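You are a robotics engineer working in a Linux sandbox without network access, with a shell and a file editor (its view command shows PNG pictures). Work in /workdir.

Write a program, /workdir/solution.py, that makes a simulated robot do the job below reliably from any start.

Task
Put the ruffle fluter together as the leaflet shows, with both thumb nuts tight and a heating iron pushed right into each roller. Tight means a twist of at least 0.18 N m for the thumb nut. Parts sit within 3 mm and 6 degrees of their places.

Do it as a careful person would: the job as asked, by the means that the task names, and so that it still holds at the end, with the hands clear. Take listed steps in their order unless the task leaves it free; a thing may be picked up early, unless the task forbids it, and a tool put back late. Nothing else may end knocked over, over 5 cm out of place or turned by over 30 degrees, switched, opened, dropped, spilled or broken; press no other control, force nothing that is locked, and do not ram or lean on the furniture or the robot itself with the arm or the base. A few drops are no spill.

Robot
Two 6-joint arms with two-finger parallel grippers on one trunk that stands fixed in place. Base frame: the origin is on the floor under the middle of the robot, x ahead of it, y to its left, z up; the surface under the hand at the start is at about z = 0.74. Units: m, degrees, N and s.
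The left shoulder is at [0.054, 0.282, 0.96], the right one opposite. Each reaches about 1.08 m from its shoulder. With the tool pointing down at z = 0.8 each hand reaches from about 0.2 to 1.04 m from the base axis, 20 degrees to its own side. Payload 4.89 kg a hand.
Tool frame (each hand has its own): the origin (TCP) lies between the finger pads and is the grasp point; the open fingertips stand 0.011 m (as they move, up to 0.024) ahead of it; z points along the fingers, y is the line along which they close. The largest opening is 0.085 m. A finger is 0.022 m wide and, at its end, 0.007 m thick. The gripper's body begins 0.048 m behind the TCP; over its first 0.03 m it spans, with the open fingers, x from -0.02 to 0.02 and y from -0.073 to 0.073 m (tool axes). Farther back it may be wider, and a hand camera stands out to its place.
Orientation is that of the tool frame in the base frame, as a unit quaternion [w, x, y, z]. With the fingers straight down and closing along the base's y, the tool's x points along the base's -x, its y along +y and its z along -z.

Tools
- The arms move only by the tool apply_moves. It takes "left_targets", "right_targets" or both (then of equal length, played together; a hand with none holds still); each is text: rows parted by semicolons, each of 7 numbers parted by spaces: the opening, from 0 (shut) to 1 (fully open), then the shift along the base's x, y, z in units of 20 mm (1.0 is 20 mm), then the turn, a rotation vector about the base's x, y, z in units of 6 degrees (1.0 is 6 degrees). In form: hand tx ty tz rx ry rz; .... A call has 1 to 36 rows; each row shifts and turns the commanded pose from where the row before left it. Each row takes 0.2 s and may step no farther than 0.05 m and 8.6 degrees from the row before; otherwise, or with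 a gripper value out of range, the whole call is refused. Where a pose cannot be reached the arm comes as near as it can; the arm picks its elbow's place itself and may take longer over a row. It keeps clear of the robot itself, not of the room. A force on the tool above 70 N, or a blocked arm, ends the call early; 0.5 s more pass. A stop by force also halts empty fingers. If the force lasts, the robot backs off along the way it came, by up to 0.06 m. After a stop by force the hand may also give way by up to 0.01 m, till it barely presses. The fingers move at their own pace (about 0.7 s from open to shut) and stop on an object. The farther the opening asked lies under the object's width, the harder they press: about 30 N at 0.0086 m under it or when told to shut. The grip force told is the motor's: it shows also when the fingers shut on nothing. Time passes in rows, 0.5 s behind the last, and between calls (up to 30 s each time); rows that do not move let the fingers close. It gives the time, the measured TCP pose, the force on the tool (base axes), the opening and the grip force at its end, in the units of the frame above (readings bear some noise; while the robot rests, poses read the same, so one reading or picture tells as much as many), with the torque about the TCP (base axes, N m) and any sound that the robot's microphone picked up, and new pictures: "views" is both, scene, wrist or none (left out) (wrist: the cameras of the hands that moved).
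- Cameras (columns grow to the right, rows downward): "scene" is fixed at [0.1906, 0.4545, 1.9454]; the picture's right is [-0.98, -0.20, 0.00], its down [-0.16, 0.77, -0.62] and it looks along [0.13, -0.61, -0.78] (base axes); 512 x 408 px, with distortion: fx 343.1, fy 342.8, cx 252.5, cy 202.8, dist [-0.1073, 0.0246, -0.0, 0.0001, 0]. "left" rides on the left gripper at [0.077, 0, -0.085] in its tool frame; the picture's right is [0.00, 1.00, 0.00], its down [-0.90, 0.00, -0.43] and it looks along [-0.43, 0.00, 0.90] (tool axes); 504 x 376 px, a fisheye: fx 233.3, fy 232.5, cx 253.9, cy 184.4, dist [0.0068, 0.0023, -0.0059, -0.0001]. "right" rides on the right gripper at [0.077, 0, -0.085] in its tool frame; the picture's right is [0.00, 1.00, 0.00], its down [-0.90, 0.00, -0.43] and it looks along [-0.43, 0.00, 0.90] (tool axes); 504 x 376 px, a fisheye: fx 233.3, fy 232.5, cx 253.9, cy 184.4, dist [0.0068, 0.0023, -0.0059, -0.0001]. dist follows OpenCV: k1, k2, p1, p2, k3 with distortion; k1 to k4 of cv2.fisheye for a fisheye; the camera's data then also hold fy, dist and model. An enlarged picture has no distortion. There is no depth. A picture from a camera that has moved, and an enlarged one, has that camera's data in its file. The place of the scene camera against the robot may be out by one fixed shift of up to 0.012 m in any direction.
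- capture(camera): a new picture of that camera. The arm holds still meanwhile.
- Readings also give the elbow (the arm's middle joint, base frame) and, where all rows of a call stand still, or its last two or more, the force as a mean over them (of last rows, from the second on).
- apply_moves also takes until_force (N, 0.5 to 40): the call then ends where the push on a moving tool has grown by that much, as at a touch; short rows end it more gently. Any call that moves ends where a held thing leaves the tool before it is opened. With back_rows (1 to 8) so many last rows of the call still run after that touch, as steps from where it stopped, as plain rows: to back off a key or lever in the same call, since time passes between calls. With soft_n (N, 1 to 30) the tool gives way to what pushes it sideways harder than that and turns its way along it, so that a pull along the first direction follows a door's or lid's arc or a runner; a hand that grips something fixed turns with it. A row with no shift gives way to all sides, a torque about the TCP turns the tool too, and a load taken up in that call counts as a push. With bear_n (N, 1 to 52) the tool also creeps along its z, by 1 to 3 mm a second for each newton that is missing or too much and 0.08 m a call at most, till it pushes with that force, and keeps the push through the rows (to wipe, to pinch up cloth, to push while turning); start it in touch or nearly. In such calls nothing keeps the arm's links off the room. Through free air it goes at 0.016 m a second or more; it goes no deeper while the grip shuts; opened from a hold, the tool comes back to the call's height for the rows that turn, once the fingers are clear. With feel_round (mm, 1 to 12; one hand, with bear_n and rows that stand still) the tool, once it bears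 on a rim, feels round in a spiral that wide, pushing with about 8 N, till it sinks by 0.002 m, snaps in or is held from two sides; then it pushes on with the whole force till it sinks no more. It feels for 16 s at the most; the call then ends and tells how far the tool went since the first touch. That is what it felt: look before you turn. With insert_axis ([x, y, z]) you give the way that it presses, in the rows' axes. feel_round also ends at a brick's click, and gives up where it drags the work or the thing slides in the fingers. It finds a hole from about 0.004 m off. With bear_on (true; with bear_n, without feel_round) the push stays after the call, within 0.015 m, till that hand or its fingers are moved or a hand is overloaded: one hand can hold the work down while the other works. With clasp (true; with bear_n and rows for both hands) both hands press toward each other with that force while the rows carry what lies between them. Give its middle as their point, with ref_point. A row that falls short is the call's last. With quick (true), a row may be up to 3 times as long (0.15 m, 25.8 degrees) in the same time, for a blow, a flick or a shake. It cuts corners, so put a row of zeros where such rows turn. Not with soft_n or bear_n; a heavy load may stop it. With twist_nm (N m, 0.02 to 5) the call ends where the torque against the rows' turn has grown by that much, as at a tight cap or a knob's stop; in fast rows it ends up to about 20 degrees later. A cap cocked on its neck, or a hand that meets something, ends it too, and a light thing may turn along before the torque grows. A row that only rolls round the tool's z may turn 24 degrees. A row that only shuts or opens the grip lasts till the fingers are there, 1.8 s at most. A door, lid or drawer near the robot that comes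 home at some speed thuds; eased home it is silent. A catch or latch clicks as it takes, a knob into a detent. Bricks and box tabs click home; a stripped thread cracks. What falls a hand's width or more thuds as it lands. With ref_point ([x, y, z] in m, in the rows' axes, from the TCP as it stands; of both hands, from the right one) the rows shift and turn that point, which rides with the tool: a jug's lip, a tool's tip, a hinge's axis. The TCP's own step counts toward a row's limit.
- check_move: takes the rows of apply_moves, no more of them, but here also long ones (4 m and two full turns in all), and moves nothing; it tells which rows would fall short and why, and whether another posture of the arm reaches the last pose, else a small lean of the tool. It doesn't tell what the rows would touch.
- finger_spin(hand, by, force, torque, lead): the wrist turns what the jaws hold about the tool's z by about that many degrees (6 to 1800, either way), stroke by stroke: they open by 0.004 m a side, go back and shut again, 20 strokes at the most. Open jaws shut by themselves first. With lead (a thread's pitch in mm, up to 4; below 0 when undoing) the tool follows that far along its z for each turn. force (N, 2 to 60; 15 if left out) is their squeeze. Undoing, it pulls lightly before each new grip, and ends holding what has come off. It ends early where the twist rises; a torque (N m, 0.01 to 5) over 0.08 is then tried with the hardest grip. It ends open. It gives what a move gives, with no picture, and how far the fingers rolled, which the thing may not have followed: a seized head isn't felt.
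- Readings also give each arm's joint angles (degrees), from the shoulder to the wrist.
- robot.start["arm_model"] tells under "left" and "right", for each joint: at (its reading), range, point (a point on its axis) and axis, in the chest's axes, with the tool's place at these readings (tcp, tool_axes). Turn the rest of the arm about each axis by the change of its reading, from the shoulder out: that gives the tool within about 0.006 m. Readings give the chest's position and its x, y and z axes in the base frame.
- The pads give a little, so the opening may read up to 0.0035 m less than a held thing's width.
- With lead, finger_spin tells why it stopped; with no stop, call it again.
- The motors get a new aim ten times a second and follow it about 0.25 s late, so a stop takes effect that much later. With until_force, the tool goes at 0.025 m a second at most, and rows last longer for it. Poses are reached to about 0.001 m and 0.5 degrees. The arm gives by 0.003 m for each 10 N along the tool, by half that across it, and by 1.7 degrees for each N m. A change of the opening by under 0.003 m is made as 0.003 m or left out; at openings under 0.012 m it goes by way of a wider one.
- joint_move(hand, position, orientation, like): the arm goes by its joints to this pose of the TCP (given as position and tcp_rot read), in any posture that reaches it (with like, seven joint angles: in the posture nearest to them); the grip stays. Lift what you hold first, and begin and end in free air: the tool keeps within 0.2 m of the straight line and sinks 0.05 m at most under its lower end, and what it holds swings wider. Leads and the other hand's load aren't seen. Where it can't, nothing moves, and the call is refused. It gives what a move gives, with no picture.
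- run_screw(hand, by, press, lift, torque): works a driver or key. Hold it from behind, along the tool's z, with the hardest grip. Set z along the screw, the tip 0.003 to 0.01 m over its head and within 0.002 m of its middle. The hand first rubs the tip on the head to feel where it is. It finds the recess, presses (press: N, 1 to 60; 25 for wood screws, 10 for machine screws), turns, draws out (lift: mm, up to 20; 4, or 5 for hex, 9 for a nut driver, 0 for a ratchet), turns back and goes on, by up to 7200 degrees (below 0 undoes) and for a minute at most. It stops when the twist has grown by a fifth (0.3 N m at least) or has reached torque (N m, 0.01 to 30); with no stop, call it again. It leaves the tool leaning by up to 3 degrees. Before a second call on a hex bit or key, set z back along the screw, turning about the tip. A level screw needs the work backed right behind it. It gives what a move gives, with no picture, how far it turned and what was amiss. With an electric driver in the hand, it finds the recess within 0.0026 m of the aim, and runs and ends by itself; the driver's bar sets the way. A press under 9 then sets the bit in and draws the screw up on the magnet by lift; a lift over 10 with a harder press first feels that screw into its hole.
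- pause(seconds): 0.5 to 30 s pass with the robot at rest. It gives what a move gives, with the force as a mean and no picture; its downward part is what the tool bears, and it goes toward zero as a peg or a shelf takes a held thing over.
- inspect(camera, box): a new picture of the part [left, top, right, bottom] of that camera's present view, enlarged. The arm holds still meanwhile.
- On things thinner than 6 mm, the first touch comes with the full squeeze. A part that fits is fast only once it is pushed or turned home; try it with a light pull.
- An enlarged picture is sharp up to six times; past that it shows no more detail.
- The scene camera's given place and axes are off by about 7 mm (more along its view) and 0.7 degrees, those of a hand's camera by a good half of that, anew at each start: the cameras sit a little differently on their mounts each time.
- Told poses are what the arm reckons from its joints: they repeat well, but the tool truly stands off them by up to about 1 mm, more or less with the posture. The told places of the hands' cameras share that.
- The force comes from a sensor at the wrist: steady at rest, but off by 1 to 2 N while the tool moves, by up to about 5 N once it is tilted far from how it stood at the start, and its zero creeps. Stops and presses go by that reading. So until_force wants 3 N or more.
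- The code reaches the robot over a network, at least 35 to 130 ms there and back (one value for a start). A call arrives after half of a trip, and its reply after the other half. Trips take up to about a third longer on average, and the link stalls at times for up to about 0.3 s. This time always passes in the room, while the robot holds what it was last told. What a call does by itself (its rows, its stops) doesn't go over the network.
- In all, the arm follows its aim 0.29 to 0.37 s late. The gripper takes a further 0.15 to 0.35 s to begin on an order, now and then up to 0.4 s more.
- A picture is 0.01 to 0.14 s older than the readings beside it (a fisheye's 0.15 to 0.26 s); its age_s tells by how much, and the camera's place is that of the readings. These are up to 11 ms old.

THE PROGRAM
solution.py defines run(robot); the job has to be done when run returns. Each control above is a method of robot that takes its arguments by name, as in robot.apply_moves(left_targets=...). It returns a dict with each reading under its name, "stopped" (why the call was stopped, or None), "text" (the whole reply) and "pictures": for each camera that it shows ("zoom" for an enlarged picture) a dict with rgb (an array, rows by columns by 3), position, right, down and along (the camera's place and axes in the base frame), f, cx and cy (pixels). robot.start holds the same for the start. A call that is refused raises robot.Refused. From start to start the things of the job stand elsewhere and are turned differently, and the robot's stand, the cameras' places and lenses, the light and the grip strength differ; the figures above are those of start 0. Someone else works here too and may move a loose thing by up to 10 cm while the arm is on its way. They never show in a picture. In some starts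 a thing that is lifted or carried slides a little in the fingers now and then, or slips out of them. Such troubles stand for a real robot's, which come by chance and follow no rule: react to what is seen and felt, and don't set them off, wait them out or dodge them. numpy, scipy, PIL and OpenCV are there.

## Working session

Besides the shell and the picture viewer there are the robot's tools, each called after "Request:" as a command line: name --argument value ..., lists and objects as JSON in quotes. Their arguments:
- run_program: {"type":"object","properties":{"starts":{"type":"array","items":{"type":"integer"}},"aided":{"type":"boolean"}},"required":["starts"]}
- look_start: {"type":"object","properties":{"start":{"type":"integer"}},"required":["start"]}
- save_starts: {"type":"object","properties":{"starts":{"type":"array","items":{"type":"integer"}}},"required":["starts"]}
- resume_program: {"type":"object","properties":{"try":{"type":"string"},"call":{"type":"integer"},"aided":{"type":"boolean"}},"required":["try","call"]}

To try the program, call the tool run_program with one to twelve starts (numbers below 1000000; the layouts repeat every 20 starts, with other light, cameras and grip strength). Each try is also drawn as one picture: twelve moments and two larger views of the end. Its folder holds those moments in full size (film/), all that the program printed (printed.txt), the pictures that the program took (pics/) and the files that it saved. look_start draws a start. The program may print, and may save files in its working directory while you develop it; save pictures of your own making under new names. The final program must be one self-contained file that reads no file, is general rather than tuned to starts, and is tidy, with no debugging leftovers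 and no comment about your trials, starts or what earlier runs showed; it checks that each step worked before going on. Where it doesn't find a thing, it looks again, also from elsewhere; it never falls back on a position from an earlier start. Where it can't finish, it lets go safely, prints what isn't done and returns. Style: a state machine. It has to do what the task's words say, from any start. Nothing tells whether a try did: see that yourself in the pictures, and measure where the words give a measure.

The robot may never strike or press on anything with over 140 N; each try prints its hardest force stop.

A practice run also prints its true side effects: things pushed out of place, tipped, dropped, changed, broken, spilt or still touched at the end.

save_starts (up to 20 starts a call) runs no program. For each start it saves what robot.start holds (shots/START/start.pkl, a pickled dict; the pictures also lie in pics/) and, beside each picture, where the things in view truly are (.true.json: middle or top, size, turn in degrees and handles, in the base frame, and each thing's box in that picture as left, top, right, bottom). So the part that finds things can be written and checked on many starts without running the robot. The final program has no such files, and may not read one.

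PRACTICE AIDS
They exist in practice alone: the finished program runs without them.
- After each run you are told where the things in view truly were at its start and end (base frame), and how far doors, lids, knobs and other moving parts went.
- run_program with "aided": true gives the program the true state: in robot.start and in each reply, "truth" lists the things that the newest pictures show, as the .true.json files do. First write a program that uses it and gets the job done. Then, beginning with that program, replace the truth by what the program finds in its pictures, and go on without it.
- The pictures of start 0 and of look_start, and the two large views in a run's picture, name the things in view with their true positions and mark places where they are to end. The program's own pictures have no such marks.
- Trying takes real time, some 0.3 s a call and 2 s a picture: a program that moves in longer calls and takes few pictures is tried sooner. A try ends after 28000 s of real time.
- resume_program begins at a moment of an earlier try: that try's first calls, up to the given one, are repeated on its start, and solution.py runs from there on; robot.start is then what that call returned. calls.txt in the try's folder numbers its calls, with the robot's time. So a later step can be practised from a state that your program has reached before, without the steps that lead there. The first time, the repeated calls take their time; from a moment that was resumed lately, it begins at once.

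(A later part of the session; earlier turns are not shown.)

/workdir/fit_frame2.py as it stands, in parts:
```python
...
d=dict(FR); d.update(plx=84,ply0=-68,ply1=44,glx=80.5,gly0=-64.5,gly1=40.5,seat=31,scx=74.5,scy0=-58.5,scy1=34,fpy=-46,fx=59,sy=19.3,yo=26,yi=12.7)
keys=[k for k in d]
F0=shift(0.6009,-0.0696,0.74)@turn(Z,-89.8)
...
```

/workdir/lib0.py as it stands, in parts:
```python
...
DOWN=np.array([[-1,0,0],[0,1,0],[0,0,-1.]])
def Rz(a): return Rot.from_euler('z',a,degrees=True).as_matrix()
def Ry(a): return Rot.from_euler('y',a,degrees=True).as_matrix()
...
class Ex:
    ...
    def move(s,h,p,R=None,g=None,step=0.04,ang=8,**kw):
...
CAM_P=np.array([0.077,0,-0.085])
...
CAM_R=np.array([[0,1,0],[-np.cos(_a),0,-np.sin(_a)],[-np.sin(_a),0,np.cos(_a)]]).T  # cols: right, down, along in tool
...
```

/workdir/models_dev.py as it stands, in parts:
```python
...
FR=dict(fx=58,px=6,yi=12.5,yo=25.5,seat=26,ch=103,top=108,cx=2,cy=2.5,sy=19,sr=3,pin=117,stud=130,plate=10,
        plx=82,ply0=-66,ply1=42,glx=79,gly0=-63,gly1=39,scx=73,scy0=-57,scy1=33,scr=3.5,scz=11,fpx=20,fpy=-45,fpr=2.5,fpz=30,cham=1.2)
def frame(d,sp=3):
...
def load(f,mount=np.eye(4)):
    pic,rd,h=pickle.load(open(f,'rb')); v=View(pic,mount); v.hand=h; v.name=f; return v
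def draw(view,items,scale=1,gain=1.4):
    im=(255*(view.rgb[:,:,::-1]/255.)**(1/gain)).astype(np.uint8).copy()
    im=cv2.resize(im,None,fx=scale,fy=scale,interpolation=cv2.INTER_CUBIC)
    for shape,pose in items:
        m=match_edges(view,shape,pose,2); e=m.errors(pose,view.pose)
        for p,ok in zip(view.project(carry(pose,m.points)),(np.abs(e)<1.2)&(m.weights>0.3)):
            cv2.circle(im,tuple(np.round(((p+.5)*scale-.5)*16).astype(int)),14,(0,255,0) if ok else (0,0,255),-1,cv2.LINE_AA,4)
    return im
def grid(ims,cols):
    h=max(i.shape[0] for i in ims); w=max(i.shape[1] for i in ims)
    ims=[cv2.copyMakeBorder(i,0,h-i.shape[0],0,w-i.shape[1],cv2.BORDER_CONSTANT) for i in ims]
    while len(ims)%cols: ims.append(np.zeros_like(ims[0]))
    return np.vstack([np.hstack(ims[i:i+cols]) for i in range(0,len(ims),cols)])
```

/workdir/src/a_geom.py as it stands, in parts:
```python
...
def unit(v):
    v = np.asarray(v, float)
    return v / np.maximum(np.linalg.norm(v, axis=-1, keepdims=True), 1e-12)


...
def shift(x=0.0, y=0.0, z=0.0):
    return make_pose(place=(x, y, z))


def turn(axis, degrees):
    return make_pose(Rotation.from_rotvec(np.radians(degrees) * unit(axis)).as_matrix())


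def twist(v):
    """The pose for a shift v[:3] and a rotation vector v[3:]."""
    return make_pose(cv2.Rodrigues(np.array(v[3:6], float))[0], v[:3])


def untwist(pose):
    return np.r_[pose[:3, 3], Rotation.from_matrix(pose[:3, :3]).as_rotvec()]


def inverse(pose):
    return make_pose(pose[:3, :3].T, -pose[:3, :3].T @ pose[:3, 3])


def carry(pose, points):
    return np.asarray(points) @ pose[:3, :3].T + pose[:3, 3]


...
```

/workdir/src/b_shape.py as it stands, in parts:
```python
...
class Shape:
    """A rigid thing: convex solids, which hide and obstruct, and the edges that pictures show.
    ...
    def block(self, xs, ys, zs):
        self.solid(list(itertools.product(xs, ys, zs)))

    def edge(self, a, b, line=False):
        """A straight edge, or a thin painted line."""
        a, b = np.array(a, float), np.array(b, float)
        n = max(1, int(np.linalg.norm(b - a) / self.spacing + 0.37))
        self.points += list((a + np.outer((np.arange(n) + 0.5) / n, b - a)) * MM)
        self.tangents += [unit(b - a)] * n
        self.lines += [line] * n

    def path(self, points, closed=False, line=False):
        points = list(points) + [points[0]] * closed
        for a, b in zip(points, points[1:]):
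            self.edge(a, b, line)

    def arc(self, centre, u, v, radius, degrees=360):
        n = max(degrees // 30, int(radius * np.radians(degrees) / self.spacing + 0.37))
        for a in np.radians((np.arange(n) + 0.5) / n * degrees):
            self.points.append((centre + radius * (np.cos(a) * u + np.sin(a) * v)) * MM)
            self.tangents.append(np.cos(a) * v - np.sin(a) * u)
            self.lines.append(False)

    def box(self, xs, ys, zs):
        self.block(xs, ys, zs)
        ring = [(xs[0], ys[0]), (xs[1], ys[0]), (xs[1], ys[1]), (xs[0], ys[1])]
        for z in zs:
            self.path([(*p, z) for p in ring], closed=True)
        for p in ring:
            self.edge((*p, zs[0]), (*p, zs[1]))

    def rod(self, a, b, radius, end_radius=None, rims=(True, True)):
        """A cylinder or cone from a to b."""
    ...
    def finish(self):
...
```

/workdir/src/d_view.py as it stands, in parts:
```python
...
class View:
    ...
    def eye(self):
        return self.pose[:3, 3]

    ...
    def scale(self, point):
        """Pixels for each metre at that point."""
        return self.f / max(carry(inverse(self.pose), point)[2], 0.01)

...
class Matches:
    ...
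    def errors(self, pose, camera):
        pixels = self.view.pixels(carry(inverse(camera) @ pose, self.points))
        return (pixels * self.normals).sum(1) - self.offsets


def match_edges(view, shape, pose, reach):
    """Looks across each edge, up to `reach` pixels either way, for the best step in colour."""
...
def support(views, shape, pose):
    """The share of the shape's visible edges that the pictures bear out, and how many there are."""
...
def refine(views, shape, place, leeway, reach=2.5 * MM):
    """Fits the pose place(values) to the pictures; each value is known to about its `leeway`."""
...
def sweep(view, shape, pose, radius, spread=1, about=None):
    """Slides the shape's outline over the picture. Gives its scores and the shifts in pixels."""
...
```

View /workdir/v/m.png

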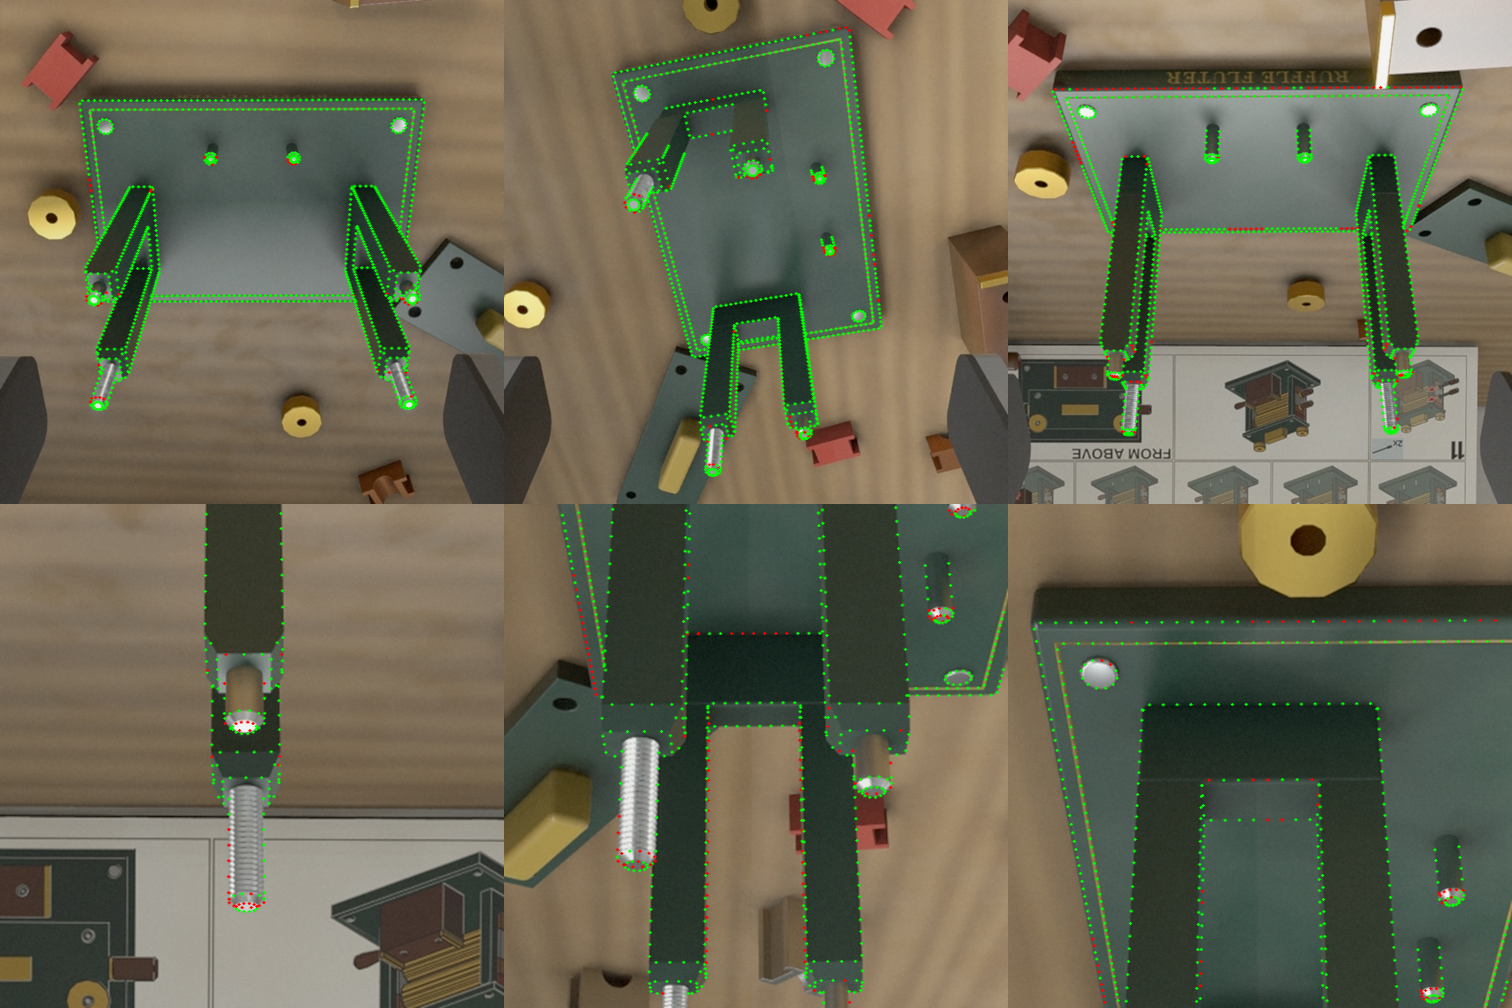

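```bash
cd /workdir && sed -e 's/^keys=\[k for k in d\]/d.update(fx=58,px=6,yi=12,yo=25,seat=32,ch=103,top=107,cx=2,cy=2,sy=19,pin=116,stud=129,plx=85,ply0=-70,ply1=45,glx=80,gly0=-65,gly1=41,scx=73,scy0=-57,scy1=33,fpy=-45,fpz=28,fpr=3,scr=3.7); keys=[k for k in d if k not in ("fx","scx","glx","plate")]/' fit_frame2.py > fit_frame3.py && python3 fit_frame3.py | head -22
cat >> models_dev.py <<'E'
def hblock(d,sp=1.5):
    g=type('o',(),d); s=Shape(sp); h=g.h
    R=g.gr
    z0=R if g.below else 0; z1=h-R if g.above else h
    s.block((-g.w,g.w),(-g.core,g.core),(z0,z1))
    for sy in(-1,1):
        s.block((-g.w,g.w),sorted((sy*R,sy*g.core)),(0,h))
        for sx in(-1,1): s.block(sorted((sx*g.slot,sx*g.w)),sorted((sy*g.core,sy*g.l)),(0,h))
        end=[(-g.w,sy*g.l),(-g.slot,sy*g.l),(-g.slot,sy*g.core),(g.slot,sy*g.core),(g.slot,sy*g.l),(g.w,sy*g.l)]
        for p in end: s.edge((*p,0),(*p,h))
        for z,groove in((0,g.below),(h,g.above)):
            r=R if groove else 0
            s.path([(*p,z) for p in [(-g.w,sy*r)]+end+[(g.w,sy*r)]],closed=bool(groove))
    for z,groove,up in((0,g.below,Z),(h,g.above,-Z)):
        if groove:
            for sx in(-1,1): s.arc(np.array([sx*g.w,0,z]),Y,up,R,180)
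    return s.finish()
def yoke(d,sp=2.5):
    g=type('o',(),d); s=Shape(sp)
    s.box((-g.l,g.l),(-g.w,g.w),(0,g.t)); s.box((-g.hl,g.hl),(-g.hw,g.hw),(g.t,g.h))
    for sx in(-1,1):
        for sy in(-1,1): s.arc(np.array([sx*g.fx,sy*g.sy,g.t]),X,Y,g.r)
    return s.finish()
def feed(d,sp=2.5):
    g=type('o',(),d); s=Shape(sp)
    s.box((-g.l,g.l),(-g.w,g.w),(0,g.t))
    for sx in(-1,1):
        s.box(sorted((sx*g.fi,sx*g.l)),(-g.w,g.w),(g.t,g.h)); s.arc(np.array([sx*g.hx,0,g.t]),X,Y,g.r)
    return s.finish()
def nut(d,sp=1.5):
    g=type('o',(),d); s=Shape(sp)
    s.rod((0,0,0),(0,0,g.z),g.cr); s.rod((0,0,g.z),(0,0,g.h),g.R); s.arc(np.array([0,0,g.h]),X,Y,g.r)
    return s.finish()
def roller(d,sp=2.5):
    g=type('o',(),d); s=Shape(sp)
    s.rod((-g.b,0,0),(g.b,0,0),g.R); s.rod((-g.l,0,0),(-g.b,0,0),g.r,rims=(True,False)); s.rod((g.b,0,0),(g.l2,0,0),g.r,rims=(False,True))
    s.arc(np.array([-g.l,0,0]),Y,Z,g.bore)
    if g.crank:
        s.box((g.l2,g.a1),(-g.aw,g.aw),(-g.ad,g.au)); 
        s.rod((g.a1,0,-g.hz),(g.h1,0,-g.hz),g.hr0,g.hr1,rims=(False,False)); s.rod((g.h1,0,-g.hz),(g.h2,0,-g.hz),g.hr1,g.hr2,rims=(False,True))
    else: s.arc(np.array([g.l,0,0]),Y,Z,g.bore)
    return s.finish()
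def iron(d,sp=2):
    g=type('o',(),d); s=Shape(sp)
    s.rod((0,0,0),(g.l,0,0),g.r,rims=(False,True)); s.rod((-g.hl,0,0),(0,0,0),g.R)
    return s.finish()
def outl(S,eye):
    c,a,r=S.rods[:,:3],S.rods[:,3:6],S.rods[:,6:]; side=unit(np.cross(a,eye-c))*r
    return np.vstack([S.points,c+side,c-side])
def fit_dims(build,d,keys,views,P0,free,reaches=(2,2,1.5,1,0.7,0.5,0.3,0.3)):
    d=dict(d); fp=np.zeros(6); dev=np.zeros((len(views),6)); base=[v.pose.copy() for v in views]
    S=build(d)
    for i,v in enumerate(views):
        s=v.scale(P0[:3,3]); sc,sh=sweep(v,S,P0,int(3e-3*s)+2,2); dev[i,:2]=-sh[sc.argmax()]/s
    for reach in reaches:
        S=build(d); dS=[build({**d,k:d[k]+1e-4}) for k in keys]
        nk=len(keys); N=nk+6+6*len(views); rows=[];rs=[];ws=[];sc=[]
        for i,v in enumerate(views):
            F=P0@twist(fp); v.pose=cam=base[i]@twist(dev[i]); r=max(2,reach*1e-3*v.scale(F[:3,3]))
            m=match_edges(v,S,F,r); eye=carry(inverse(F),v.eye); A=outl(S,eye); idx=np.array([np.argmin(np.abs(A-p).sum(1)) for p in m.points])
            e0=m.errors(F,cam); J=np.zeros((len(e0),N)); P=m.points
            for j,s in enumerate(dS):
                B=outl(s,eye)
                if len(B)==len(A): m.points=B[idx]; J[:,j]=(m.errors(F,cam)-e0)/1e-4
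            m.points=P
            for j,dd in enumerate(np.eye(6)*1e-6):
                J[:,nk+j]=(m.errors(P0@twist(fp+dd),cam)-e0)/1e-6
                J[:,nk+6+6*i+j]=(m.errors(F,base[i]@twist(dev[i]+dd))-e0)/1e-6
            rows.append(J);rs.append(e0);ws.append(m.weights);sc.append(np.full(len(e0),0.45*r))
        J=np.vstack(rows);e=np.concatenate(rs);w0=np.concatenate(ws);sc=np.concatenate(sc)
        x=np.r_[np.zeros(nk),fp,dev.ravel()]; pull=2/np.r_[np.full(nk,3.),free,np.tile([4e-4,4e-4,5e-5,1e-5,1e-5,1e-3],len(views))]; ch=np.zeros(N)
        for _ in range(5):
            w=w0/(1+((e+J@ch)/sc)**2)**2; ch=-np.linalg.solve(J.T@(J*w[:,None])+np.diag(pull**2),J.T@(w*e)+pull**2*x)
        x+=ch; fp=x[nk:nk+6]; dev=x[nk+6:].reshape(-1,6)
        for k,c in zip(keys,ch): d[k]+=c
    for i,v in enumerate(views): v.pose=base[i]@twist(dev[i])
    F=P0@twist(fp); S=build(d)
    print({k:round(float(v),2) for k,v in d.items()},np.round(fp*[1e3,1e3,1e3,57,57,57],1),[round(float(support([v],S,F)[0]),2) for v in views],np.round(np.abs(dev[:,:2]).max()*1e3,2))
    return S,F
E
cat > fit_parts.py <<'E'
from models_dev import *
import glob
mount,F=pickle.load(open('v/mount0.pkl','rb')); M=twist(mount['right'])
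L=lambda n:[load(f,M) for f in sorted(glob.glob(f'runs/007_start0/{n}*.pkl'))]
H=dict(w=9.5,slot=6.6,core=11.6,l=16,gr=7.3,h=16,above=1,below=0); hk=['w','slot','core','l','gr','h']
fl=[3e-3,3e-3,1e-3,1e-5,1e-5,.03]; ims=[]
def go(n,b,d,k,P,free=fl,show=(1,),**kw):
    V=L(n); print(n,end=' '); S,P=fit_dims(b,d,k,V,P,free,**kw); ims.extend(draw(V[i],[(S,P)]) for i in show); return P
T=lambda x,y,a,z=.74:shift(x,y,z)@turn(Z,a)
go('halfup',hblock,H,hk,T(.43,.173,23),show=())
go('halfdn',hblock,{**H,'above':0,'below':1},hk,T(.412,.109,-59),show=())
go('dbl',hblock,{**H,'below':1,'h':30},hk,T(.58,.199,52),show=(3,))
go('buf',hblock,{**H,'above':0,'h':14},hk,T(.571,.104,99),show=())
d=dict(l=70,w=27,t=7,hl=25,hw=7,h=27,fx=58,sy=19,r=3.7); go('yoke',yoke,d,list(d),T(.67,.086,-121),show=(0,))
d=dict(l=36,w=15,t=50,fi=32,h=54,hx=20,r=3.7); go('feed',feed,d,list(d),T(.469,.003,94))
d=dict(z=5,cr=8,h=16,R=12.7,r=3.2); go('nut',nut,d,list(d),T(.732,-.039,0),[3e-3,3e-3,1e-3,1e-5,1e-5,1e-5],show=(2,))
RD=dict(b=47,R=14.5,r=7,l=72,l2=72,bore=4.5,crank=0); go('plain',roller,RD,['b','R','r','l','l2','bore'],T(.686,-.317,-95,.7845),[3e-3]*3+[1e-5,.02,.02],show=(2,))
d=dict(l=100,hl=26,r=4,R=7); go('iron',iron,d,list(d),T(.74,-.307,-95,.774)@shift(-.037),[3e-3]*3+[1e-5,.02,.02],show=(3,))
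d={**RD,'crank':1,'a1':77,'aw':7.5,'ad':34.5,'au':9,'hz':28,'h1':103,'h2':111,'hr0':3.5,'hr1':7,'hr2':4}
go('crank',roller,d,[k for k in d if k not in('crank','bore','R','b')],T(.464,-.265,154,.755)@turn(Y,-9)@shift(-.0195,0,.010),[3e-3]*3+[.1,.03,.03],show=(1,2,3),reaches=(4,4,3,2,2,1.5,1,.7,.5,.5))
cv2.imwrite('v/m.png',grid(ims,3))
E
python3 fit_parts.py
```

```text
{'fx': 58.0, 'px': 5.9, 'yi': 12.0, 'yo': 24.95, 'seat': 31.63, 'ch': 102.55, 'top': 106.59, 'cx': 1.84, 'cy': 1.91, 'sy': 18.95, 'sr': 3.02, 'pin': 115.76, 'stud': 128.69, 'plate': 10.0, 'plx': 85.01, 'ply0': -69.73, 'ply1': 45.99, 'glx': 80.0, 'gly0': -65.02, 'gly1': 41.02, 'scx': 73.0, 'scy0': -56.95, 'scy1': 33.09, 'scr': 3.7, 'scz': 11.08, 'fpx': 20.03, 'fpy': -45.0, 'fpr': 2.86, 'fpz': 27.92, 'cham': 1.21}
{'left': array([-0.57,  1.97, -0.34,  0.07, -0.2 , -0.08]), 'right': array([ 1.17, -2.14, -1.58, -0.45,  0.01,  0.3 ])} [-0.61 -0.71  0.    0.    0.   -0.19]
[0.55 0.34 0.39 0.05 0.06 0.04]
[[-1.03  0.45  0.25 -0.04 -0.12 -0.03]
 [-0.73 -0.   -0.27  0.01 -0.08 -0.03]
 [ 2.02  0.01  0.31  0.    0.19  0.07]
 [-0.54  0.6   0.79 -0.13 -0.08 -0.  ]
 [ 0.09 -0.76 -0.9   0.11  0.    0.02]
 [-0.04  0.27  0.5  -0.03 -0.02  0.12]
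 [ 0.36  0.11  0.21 -0.03  0.08 -0.11]
 [-0.14 -0.62 -0.46  0.09 -0.06 -0.  ]
 [ 0.09  0.07 -0.16  0.01  0.04  0.04]
 [-0.73  0.3   0.17 -0.02 -0.07 -0.03]
 [ 0.87  0.09 -0.25 -0.01  0.09  0.02]
 [-0.59  0.11  1.   -0.02 -0.11 -0.02]
 [-0.08 -0.37 -0.49  0.05  0.    0.  ]
 [-0.01 -0.18  0.14  0.02  0.    0.04]
 [ 0.49  0.46  0.28 -0.06  0.07  0.  ]
 [-0.05 -0.46 -0.7   0.02 -0.03 -0.06]]
[0.95, 0.94, 0.93, 0.94, 0.88, 0.94, 0.89, 0.89, 0.93, 0.91, 0.91, 0.93, 0.89, 0.94, 0.89, 0.85, 0.89, 0.82, 0.83, 0.87, 0.96, 0.87, 0.88, 0.88, 0.79, 0.81, 0.79, 0.91]
right [ 76.2   0.5 -84.6] [-0.43    0.0028  0.9029]
right [ 76.1   0.4 -84.7] [-0.4302  0.0018  0.9027]
halfup {'w': 9.33, 'slot': 6.43, 'core': 11.5, 'l': 15.91, 'gr': 7.26, 'h': 15.8, 'above': 1.0, 'below': 0.0} [ 0.2  0.8 -2.   0.  -0.  -0.3] [0.78, 0.79, 0.89, 0.93] 0.43
halfdn {'w': 9.33, 'slot': 6.42, 'core': 11.54, 'l': 15.88, 'gr': 7.21, 'h': 15.84, 'above': 0.0, 'below': 1.0} [ 0.2  0.6 -1.9  0.   0.  -0.3] [0.98, 0.9, 0.71, 0.89] 0.36
dbl {'w': 9.36, 'slot': 6.53, 'core': 11.64, 'l': 15.99, 'gr': 7.34, 'h': 29.84, 'above': 1.0, 'below': 1.0} [ 0.9  0.7 -3.1  0.  -0.   0.4] [0.98, 0.86, 0.67, 0.93] 0.38
buf {'w': 9.38, 'slot': 6.33, 'core': 11.6, 'l': 15.9, 'gr': 7.3, 'h': 13.75, 'above': 0.0, 'below': 0.0} [ 1.  -0.4 -1.7 -0.  -0.   0. ] [0.88, 0.91, 0.93, 0.93] 1.17
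yoke {'l': 69.88, 'w': 26.84, 't': 6.49, 'hl': 24.56, 'hw': 7.04, 'h': 25.6, 'fx': 58.04, 'sy': 19.03, 'r': 3.72} [ 0.1 -0.3 -2.3  0.  -0.  -0.5] [0.93, 0.89, 0.64, 0.94] 0.78
feed {'l': 35.79, 'w': 14.8, 't': 47.57, 'fi': 32.15, 'h': 53.15, 'hx': 19.91, 'r': 3.58} [ 1.3 -0.8 -2.3  0.  -0.   0.4] [0.91, 0.96, 0.83, 0.91] 1.2
nut {'z': 3.44, 'cr': 9.27, 'h': 13.66, 'R': 12.75, 'r': 3.22} [ 0.6  1.1 -1.1 -0.  -0.  -0. ] [0.77, 0.67, 0.76, 0.73] 0.64
plain {'b': 47.1, 'R': 14.68, 'r': 6.93, 'l': 71.96, 'l2': 71.63, 'bore': 4.45, 'crank': 0.0} [ 0.   0.2 -1.7 -0.   0.1 -0.1] [0.97, 0.85, 0.82, 0.6] 0.69
iron {'l': 101.86, 'hl': 24.16, 'r': 4.04, 'R': 6.72} [-0.7  0.8 -2.9  0.   0.2 -0.1] [0.91, 0.75, 0.92, 0.89] 0.38
crank {'b': 47.0, 'R': 14.5, 'r': 6.95, 'l': 72.12, 'l2': 71.58, 'bore': 4.5, 'crank': 1.0, 'a1': 76.18, 'aw': 6.89, 'ad': 34.29, 'au': 8.51, 'hz': 28.18, 'h1': 103.0, 'h2': 110.16, 'hr0': 4.03, 'hr1': 7.06, 'hr2': 2.94} [-0.1  0.3 -2.  -1.1 -0.  -0. ] [0.87, 0.69, 0.94, 0.97] 0.6
```

View /workdir/v/m.png

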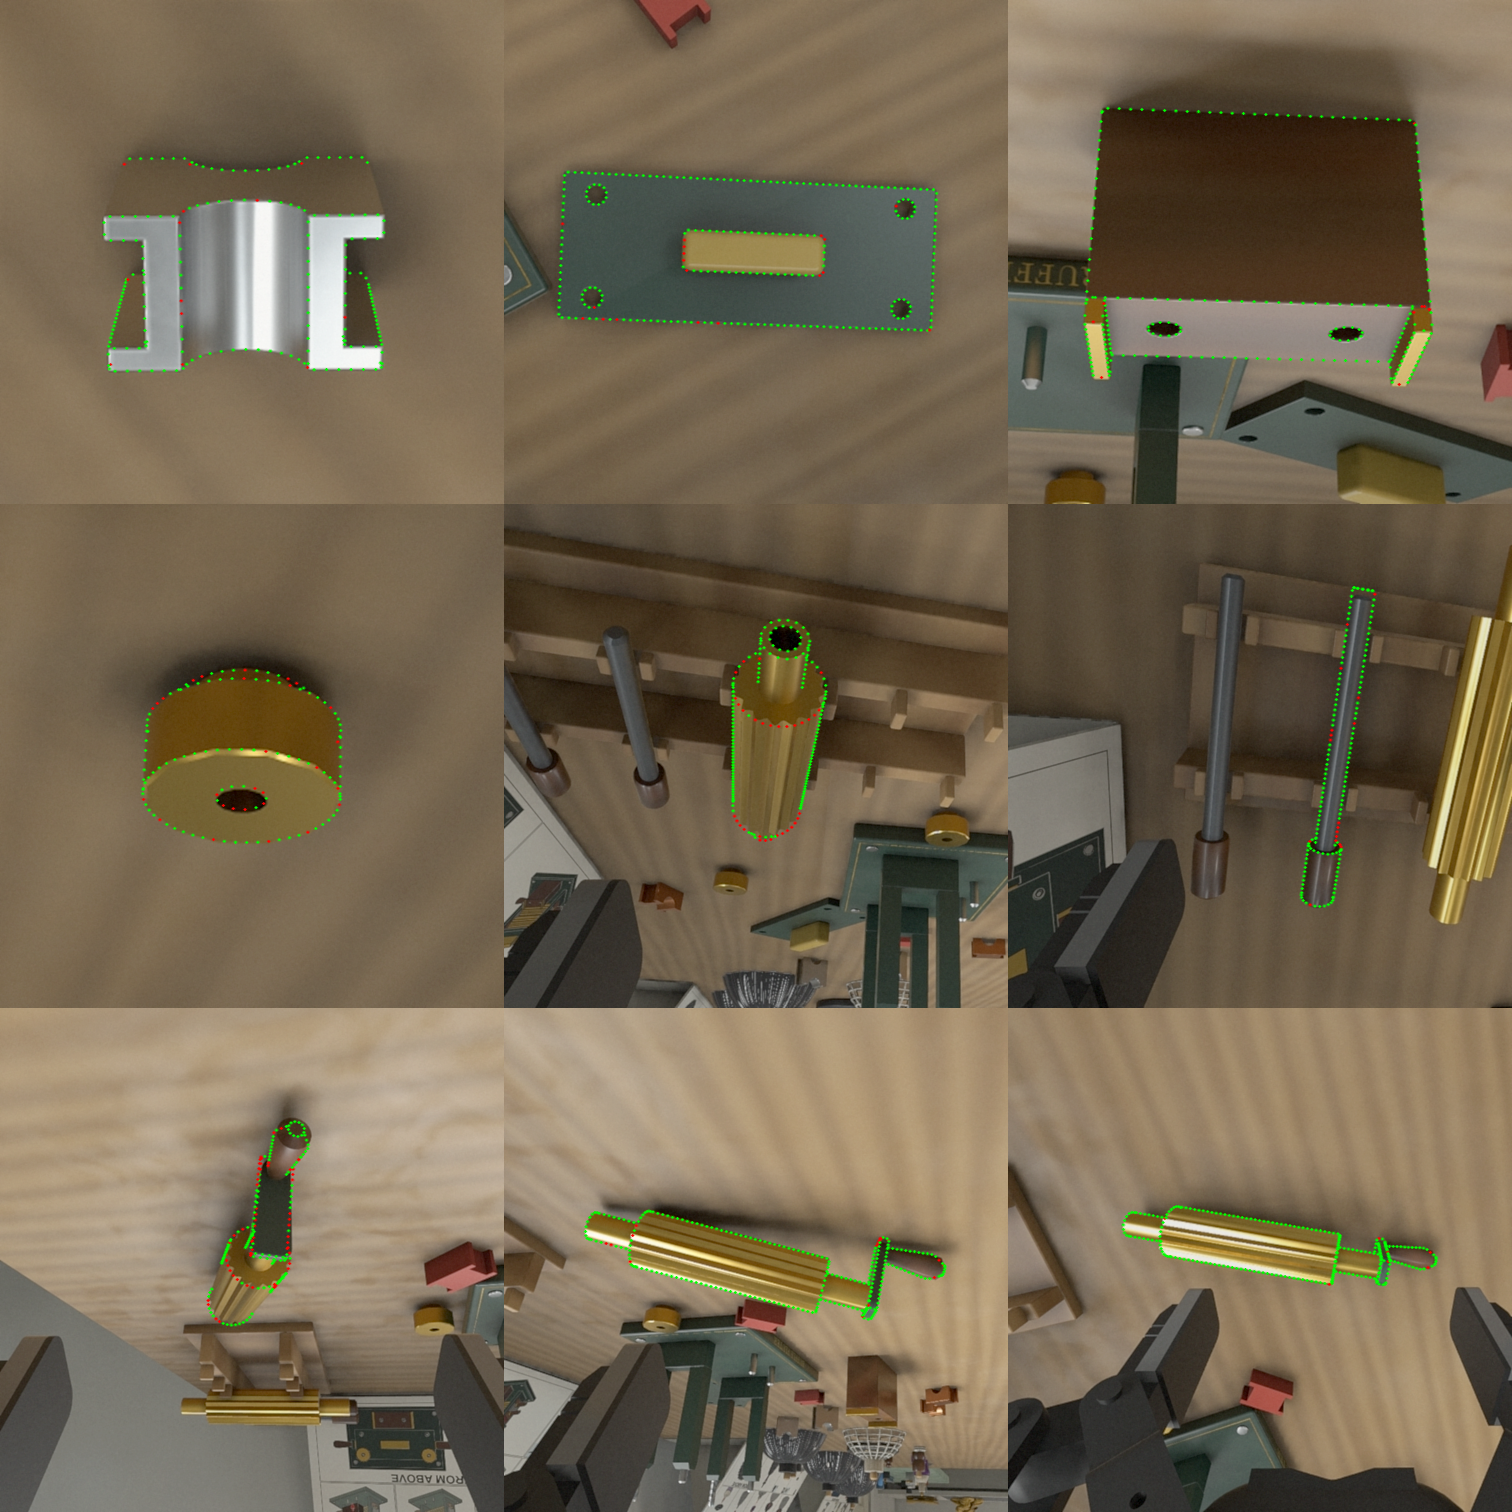

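```bash
cd /workdir && cat > chk.py <<'E'
from models_dev import *
import glob
FR.update(fx=58,px=5.95,yi=12,yo=25,seat=31.8,ch=102.8,top=106.8,cx=1.9,cy=1.95,sy=19,pin=115.8,stud=128.8,plx=85,ply0=-70,ply1=46,glx=80,gly0=-65,gly1=41,scx=73,scy0=-57,scy1=33,fpy=-45,fpz=27.9,fpr=2.9,scr=3.7)
S=frame(FR); mount,F0=pickle.load(open('v/mount0.pkl','rb'))
views=[load(f) for f in sorted(glob.glob('runs/009_start0/cal*.pkl'))+sorted(glob.glob('runs/006_start0/base*.pkl'))]
ms=[]
for v in views:
    v.hand=v.hand if 'cal' in v.name else 'right'
    v.pose=v.told@twist(mount[v.hand]); P=refine([v],S,lambda x:F0@twist(x),[3e-3]*3+[.02]*3); ms.append(match_edges(v,S,P,2))
    pic,rd,h=pickle.load(open(v.name,'rb')); q=rd[h+'_tcp_rot']; R=Rotation.from_quat([*q[1:],q[0]]).as_matrix()
    d=pic['position']-rd[h+'_position']-R@[.077,0,-.085]
    print(v.name[-12:],h,np.round(d*1e3,1),np.round(R.T@d*1e3,1),np.round(untwist(inverse(F0)@P)*[1e3,1e3,1e3,57,57,57],2),np.round(np.sqrt(np.median(ms[-1].errors(P,v.pose)**2)),2))
from scipy.optimize import least_squares
for hand in('right','left'):
  for lens in(0,1,2):
    def res(x):
        F=F0@twist(x[6:12]); o=[]
        for m in ms:
            v=m.view
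            if v.hand!=hand: continue
            p=carry(inverse(v.told@twist(x[:6]))@F,m.points); n=p[:,:2]/p[:,2:]; r=np.linalg.norm(n,axis=1,keepdims=True); th=np.arctan(r)
            if lens==1: n=n*(1+x[12])
            if lens==2: n=n/r*np.tan(th*(1+x[12]+x[13]*th**2))
            o.append((((v.centre+v.f*n)*m.normals).sum(1)-m.offsets)*m.weights)
        return np.r_[np.concatenate(o),x[12:]*1e-3]
    r=least_squares(res,np.r_[mount[hand],np.zeros(8)],loss='soft_l1',x_scale=1e-3)
    u=[1e3,1e3,1e3,57,57,57]; print(hand,lens,round(r.cost),np.round(r.x[:6]*u,2),np.round(r.x[6:12]*u,2),np.round(r.x[12:],4))
E
python3 chk.py
```

```text
/cal00_0.pkl right [ 0.8  0.5 -0.4] [-0.8  0.5  0.4] [-1.77 -0.7  -0.08  0.    0.15  0.01] 0.22
/cal01_0.pkl right [ 0.8  0.5 -0.9] [-0.8  0.5  0.9] [-1.16  0.28 -0.55  0.04  0.06 -0.04] 0.25
/cal02_0.pkl right [ 0.9  0.4 -0.3] [-0.9  0.4  0.3] [-0.4   1.45 -3.22 -0.35 -0.32 -0.85] 0.57
/cal03_0.pkl right [ 0.5  0.5 -0.8] [-0.5  0.5  0.8] [-1.18 -2.04  0.31 -0.2   0.05  0.  ] 0.23
/cal04_0.pkl right [ 0.7  0.4 -0.7] [-0.7  0.4  0.7] [ 0.15  1.72 -0.72  0.11 -0.01  0.05] 0.24
/cal05_0.pkl right [ 0.4  0.6 -0.7] [-0.7 -0.3  0.7] [ 0.56 -0.15  0.34  0.09 -0.02  0.23] 0.25
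/cal06_0.pkl right [ 0.8  0.4 -0.5] [0.2 0.9 0.5] [-0.19 -0.7   0.12 -0.05  0.07 -0.39] 0.31
/cal07_0.pkl right [ 1.1  0.5 -0.5] [-0.6  0.5  1.1] [-0.56  1.2   0.67  0.2   0.11  0.22] 0.25
/cal08_0.pkl left [0.  0.5 0.3] [-0.   0.5 -0.3] [ 0.41  0.1  -0.24  0.06 -0.13  0.01] 0.29
/cal09_0.pkl left [0.2 0.4 0.8] [-0.2  0.4 -0.8] [-1.1  -0.41 -0.21  0.02  0.06 -0.06] 0.34
/cal10_0.pkl left [0.1 0.4 0.1] [-0.1  0.4 -0.1] [ 1.24  0.15 -0.71  0.01 -0.02  0.07] 0.31
/cal11_0.pkl left [0.2 0.4 0.8] [-0.2  0.4 -0.8] [-1.52 -0.84  1.25 -0.01  0.13  0.01] 0.29
/cal12_0.pkl left [-0.1  0.6  0.2] [ 0.1  0.6 -0.2] [-0.05  0.83 -0.43  0.04 -0.04  0.  ] 0.27
/cal13_0.pkl left [-0.3  0.8  0.5] [-0.7  0.4 -0.5] [-0.25  0.08  0.23  0.06  0.04  0.05] 0.32
/cal14_0.pkl left [0.1 0.3 0.2] [ 0.2  0.2 -0.2] [-0.76 -1.06  0.01 -0.1   0.06 -0.02] 0.36
/cal15_0.pkl left [0.4 0.4 0.4] [-0.6  0.4 -0.1] [-0.33  0.85 -0.07 -0.28  0.16  0.06] 0.29
base00_0.pkl right [ 0.5  0.4 -0.6] [-0.7  0.4  0.3] [ 0.58 -1.06  0.39 -0.22 -0.01 -0.09] 0.25
base01_0.pkl right [ 0.4  0.5 -0.7] [-0.4  0.5  0.7] [ 0.05  1.11  0.62  0.38  0.07 -0.01] 0.23
base02_0.pkl right [ 0.8  0.2 -0.3] [-0.6  0.2  0.7] [ 0.76  1.31  0.59  0.22 -0.09 -0.08] 0.22
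base03_0.pkl right [ 0.8  0.2 -0.4] [-0.2  0.7  0.5] [ 0.66 -0.45 -0.7  -0.17 -0.04 -0.36] 0.3
base04_0.pkl right [ 0.7 -0.1 -0.6] [0.2 0.7 0.6] [ 1.42 -0.87  0.03 -0.21 -0.22 -0.49] 0.31
base05_0.pkl right [ 0.3 -0.1 -0.3] [-0.1  0.3  0.3] [-0.32  0.23  0.4  -0.1   0.67  0.13] 0.32
base06_0.pkl right [ 0.4  0.3 -0.7] [0.6 0.  0.6] [-0.41 -0.54 -0.32 -0.13  0.11 -0.13] 0.25
base07_0.pkl right [ 0.3  0.5 -0.6] [ 0.6 -0.3  0.5] [-0.04  0.32  0.23 -0.05  0.15 -0.02] 0.28
base08_0.pkl right [ 0.6  0.3 -0.5] [-0.1  0.6  0.6] [-0.63 -0.67  0.58 -0.13  0.16  0.31] 0.24
base09_0.pkl right [ 0.7  0.7 -0.4] [-0.8  0.4  0.4] [ 0.42  0.2   0.47  0.13 -0.19  0.25] 0.22
base10_0.pkl right [ 0.9  0.6 -0.4] [-0.8 -0.5  0.7] [0.34 0.43 0.14 0.05 0.04 0.29] 0.27
base11_0.pkl right [ 0.3  0.8 -0.4] [-0.4 -0.5  0.7] [-0.39 -0.28  0.14 -0.03  0.    0.14] 0.28
base12_0.pkl right [ 0.4  0.7 -0.7] [-0.6 -0.7  0.7] [ 0.45  0.46  0.51  0.22 -0.35  0.06] 0.28
base13_0.pkl right [ 0.2  0.7 -0.8] [ 0.  -0.7  0.8] [ 0.22 -0.13 -0.12 -0.09  0.1   0.28] 0.22
right 0 13553 [ 2.45 -2.49 -2.94 -0.66 -0.25  0.52] [ 0.07 -0.13  1.24 -0.02 -0.   -0.28] [0. 0.]
right 1 13526 [ 2.5  -2.48 -4.06 -0.65 -0.26  0.52] [ 0.07 -0.12  1.22 -0.02 -0.   -0.28] [0.0043 0.    ]
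right 2 12853 [ 2.38 -2.6  -2.08 -0.68 -0.24  0.48] [ 0.11 -0.12  1.27  0.   -0.01 -0.25] [ 0.0006 -0.0286]
left 0 3742 [ 1.88  2.5  -2.96  0.05 -0.59 -0.2 ] [-0.29 -0.28  1.46 -0.08 -0.26 -0.05] [0. 0.]
left 1 3588 [ 2.12  2.75 -6.26  0.08 -0.63 -0.2 ] [-0.28 -0.22  1.54 -0.06 -0.28 -0.06] [0.0121 0.    ]
left 2 3457 [ 2.08  2.71 -4.77  0.06 -0.62 -0.2 ] [-0.27 -0.24  1.68 -0.06 -0.29 -0.07] [ 0.0088 -0.0187]
```

```bash
cd /workdir && cat lib0.py > solution.py; cat >> solution.py <<'E'
def run(robot):
    e=Ex(robot)
    e.move('left',[0.45,0.5,1.1])
    O=np.array([0.6009,-0.0696,0.74]); F=lambda x,y,z:O+Rz(-89.8)@np.array([x,y,z])/1e3
    k=0
    for h in ['right','left']:
        for yaw,tilt,d,sh in [(0,0,0.27,(0,0,0)),(0,0,0.27,(0,0.1,0)),(0,0,0.27,(0,-0.1,0)),(0,0,0.42,(0,0,0)),(0,0,0.27,(0.1,0,0.02)),(80,0,0.27,(0,0,0)),(-80,0,0.27,(0,0,0)),(0,-35,0.3,(0,0,0)),(0,25,0.27,(0,0,0)),(70,-30,0.3,(0,0,0)),(-70,-30,0.3,(0,0,0))]:
            R=Rz(yaw)@Ry(tilt)@DOWN; X=F(0,-10,55)
            e.move(h,X-R@CAM_R[:,2]*d-R@CAM_P+sh,R); e.last=robot.pause(seconds=0.7); e.zoom(h,X,'cal%02d'%k,[0.105]); k+=1
        if h=='right':
            e.move(h,[*e.p[h][:2],1.05]); e.move(h,[0.5,-0.45,1.05],DOWN)
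    e.move(h,[*e.p[h][:2],1.05]); e.move(h,[0.5,0.45,1.05],DOWN)
    h='right'
    e.move(h,[0.36,-0.1,0.9],DOWN)
    print('STEPS')
    for ax in range(3):
        for st in [0.2,0.2,0.2,0.2,0.5,0.5,-0.2,-0.2,-0.2,-0.5,-0.5,1,-1]:
            p=e.p[h].copy(); p[ax]+=st*1e-3; d=(p-e.p[h])/0.02
            r=robot.apply_moves(right_targets='1 %f %f %f 0 0 0'%tuple(d)); e.p[h]=p
            print(ax,st,np.round((np.array(r['right_position'])-p)*1e3,1),end=' | ')
        print()
    print('TOUCH')
    e.move(h,[0.36,-0.1,0.78],DOWN)
    for g in [1,0.85,0.6,0.45,0.35,0.22,0.1,0]:
        r=robot.apply_moves(right_targets=f'{g} 0 0 0 0 0 0;{g} 0 0 0 0 0 0;{g} 0 0 0 0 0 0')
        r=robot.apply_moves(right_targets=';'.join([f'{g} 0 0 -0.06 0 0 0']*30),until_force=4)
        r2=robot.pause(seconds=0.5)
        print(g,r['stopped'],r['right_position'],r['right_force'],r['right_grip_width'],r['right_grasp_force'],r2['right_position'],r2['right_force'],r['clock'])
        z=r2['right_position'][2]
        r=robot.apply_moves(right_targets=f'{g} 0 0 {(0.78-z)/0.02} 0 0 0'); print('   back',r['right_position'],r['right_force'])
    print(r['text']); print(r.keys())
    r=robot.check_move(right_targets='1 40 10 0 0 0 0'); print(r)
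    r=robot.check_move(right_targets='1 4 1 0 0 0 0'); print(r)
E
```

```text
(no output)
```

Request:
run_program --starts '[0]' --aided false

```text
start 0: the program ran to its end; ended at 207 s after 146 calls; force stops 0; side effects: none; picture: runs/010_start0/film.png
truly, at the start (base frame, m): half bearing middle [0.43, 0.173, 0.748], turned 23.0 degrees; half bearing middle [0.412, 0.109, 0.748], turned -59.0 degrees; double bearing middle [0.665, 0.275, 0.755], turned -117.0 degrees; rubber buffer middle [0.517, -0.163, 0.747], turned -135.0 degrees; half bearing middle [0.796, 0.023, 0.748], turned 28.0 degrees; half bearing middle [0.491, 0.123, 0.748], turned -82.0 degrees; double bearing middle [0.58, 0.199, 0.755], turned 52.0 degrees; rubber buffer middle [0.571, 0.104, 0.747], turned 99.0 degrees; crank roller middle [0.464, -0.265, 0.755], turned 154.0 degrees; plain roller middle [0.686, -0.317, 0.784], turned -95.0 degrees; heating iron middle [0.74, -0.307, 0.774], turned -95.0 degrees; heating iron middle [0.785, -0.311, 0.774], turned -95.0 degrees; fluter yoke middle [0.67, 0.086, 0.753], turned -121.0 degrees; feed block middle [0.469, 0.003, 0.767], turned 94.0 degrees; thumb nut middle [0.732, -0.039, 0.748], turned -93.0 degrees; thumb nut middle [0.591, -0.176, 0.748], turned 46.0 degrees
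truly, at the end (base frame, m): half bearing middle [0.43, 0.173, 0.748], turned 23.0 degrees; half bearing middle [0.412, 0.109, 0.748], turned -59.0 degrees; double bearing middle [0.665, 0.275, 0.755], turned -117.0 degrees; rubber buffer middle [0.517, -0.163, 0.747], turned -135.0 degrees; half bearing middle [0.796, 0.023, 0.748], turned 28.0 degrees; half bearing middle [0.491, 0.123, 0.748], turned -82.0 degrees; double bearing middle [0.58, 0.199, 0.755], turned 52.0 degrees; rubber buffer middle [0.571, 0.104, 0.747], turned 99.0 degrees; crank roller middle [0.464, -0.265, 0.755], turned 154.0 degrees; plain roller middle [0.686, -0.317, 0.784], turned -95.0 degrees; heating iron middle [0.74, -0.307, 0.774], turned -95.0 degrees; heating iron middle [0.785, -0.311, 0.774], turned -95.0 degrees; fluter yoke middle [0.67, 0.086, 0.753], turned -121.0 degrees; feed block middle [0.469, 0.003, 0.767], turned 94.0 degrees; thumb nut middle [0.732, -0.039, 0.748], turned -93.0 degrees; thumb nut middle [0.591, -0.176, 0.748], turned 46.0 degrees
e, as far along as the tool got [0.3587, -0.0998, 0.7641] [0.2, -0.4, 0.8] 0.0184 0.1 [0.3587, -0.0998, 0.7641] [0.2, -0.4, 0.7] 190.1
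   back [0.3583, -0.0998, 0.7795] [0.5, 0.0, -0.5]
0.1 stopped in row 16 (right hand): the force on the tool changed by as much as was asked; the commanded pose now lies on the row's line, as far along as the tool got [0.3588, -0.0995, 0.7642] [-0.1, 0.0, 0.3] 0.0088 0.1 [0.3588, -0.0995, 0.7642] [-0.3, -0.1, 0.0] 197.4
   back [0.3588, -0.0999, 0.7796] [-0.3, 0.2, 0.4]
0 stopped in row 16 (right hand): the force on the tool changed by as much as was asked; the commanded pose now lies on the row's line, as far along as the tool got [0.3589, -0.0998, 0.7638] [0.4, 0.3, 0.6] 0.0 24.1 [0.3589, -0.0998, 0.7638] [0.6, 0.3, 0.6] 205.1
   back [0.359, -0.1, 0.78] [-0.4, -0.2, -0.3]
clock: 207.0
left_position: [0.4996, 0.4498, 1.0503]
left_tcp_rot: [0.002, 0.001, 1.0, -0.002]
left_force: [-0.2, 0.4, -0.1]
left_ft_torque: [-0.05, -0.01, 0.01]
left_grip_width: 0.0852
left_grasp_force: 0.2
left_joint angles: [-21.8, -8.5, 0.0, 111.5, 103.0, 89.7, -21.9]
left_elbow: [0.0041, 0.3901, 1.38]
right_position: [0.359, -0.1, 0.78]
right_tcp_rot: [-0.001, 0.002, 1.0, 0.001]
right_force: [-0.4, -0.2, -0.3]
right_ft_torque: [0.02, -0.05, 0.0]
right_grip_width: 0.0
right_grasp_force: 24.2
right_joint angles: [29.0, 17.5, 0.0, 133.7, 151.1, 89.8, 29.3]
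right_elbow: [0.168, -0.3518, 1.365]
right joints allow a turn about the tool's z of: [140.0, -200.0]
chest position: [0.0, 0.0002, 0.96]
chest axes: [[1.0, 0.0, 0.0001], [0.0, 1.0, 0.0], [-0.0001, 0.0, 1.0]]
dict_keys(['stopped', 'text', 'clock', 'left_position', 'left_tcp_rot', 'left_force', 'left_ft_torque', 'left_grip_width', 'left_grasp_force', 'left_joint angles', 'left_elbow', 'right_position', 'right_tcp_rot', 'right_force', 'right_ft_torque', 'right_grip_width', 'right_grasp_force', 'right_joint angles', 'right_elbow', "right joints allow a turn about the tool's z of", 'chest position', 'chest axes', 'pictures'])
{'stopped': None, 'text': 'right hand would fall short: row 1 (row 1: joint 3 at its end (1 is at the shoulder); short by 0.298 m and 0.0 degrees; no clear posture reaches the last pose from here)', 'right hand would fall short': 'row 1 (row 1: joint 3 at its end (1 is at the shoulder); short by 0.298 m and 0.0 degrees; no clear posture reaches the last pose from here)', 'pictures': {}}
{'stopped': None, 'text': 'every row is in reach', 'every row is in reach': '', 'pictures': {}}
```

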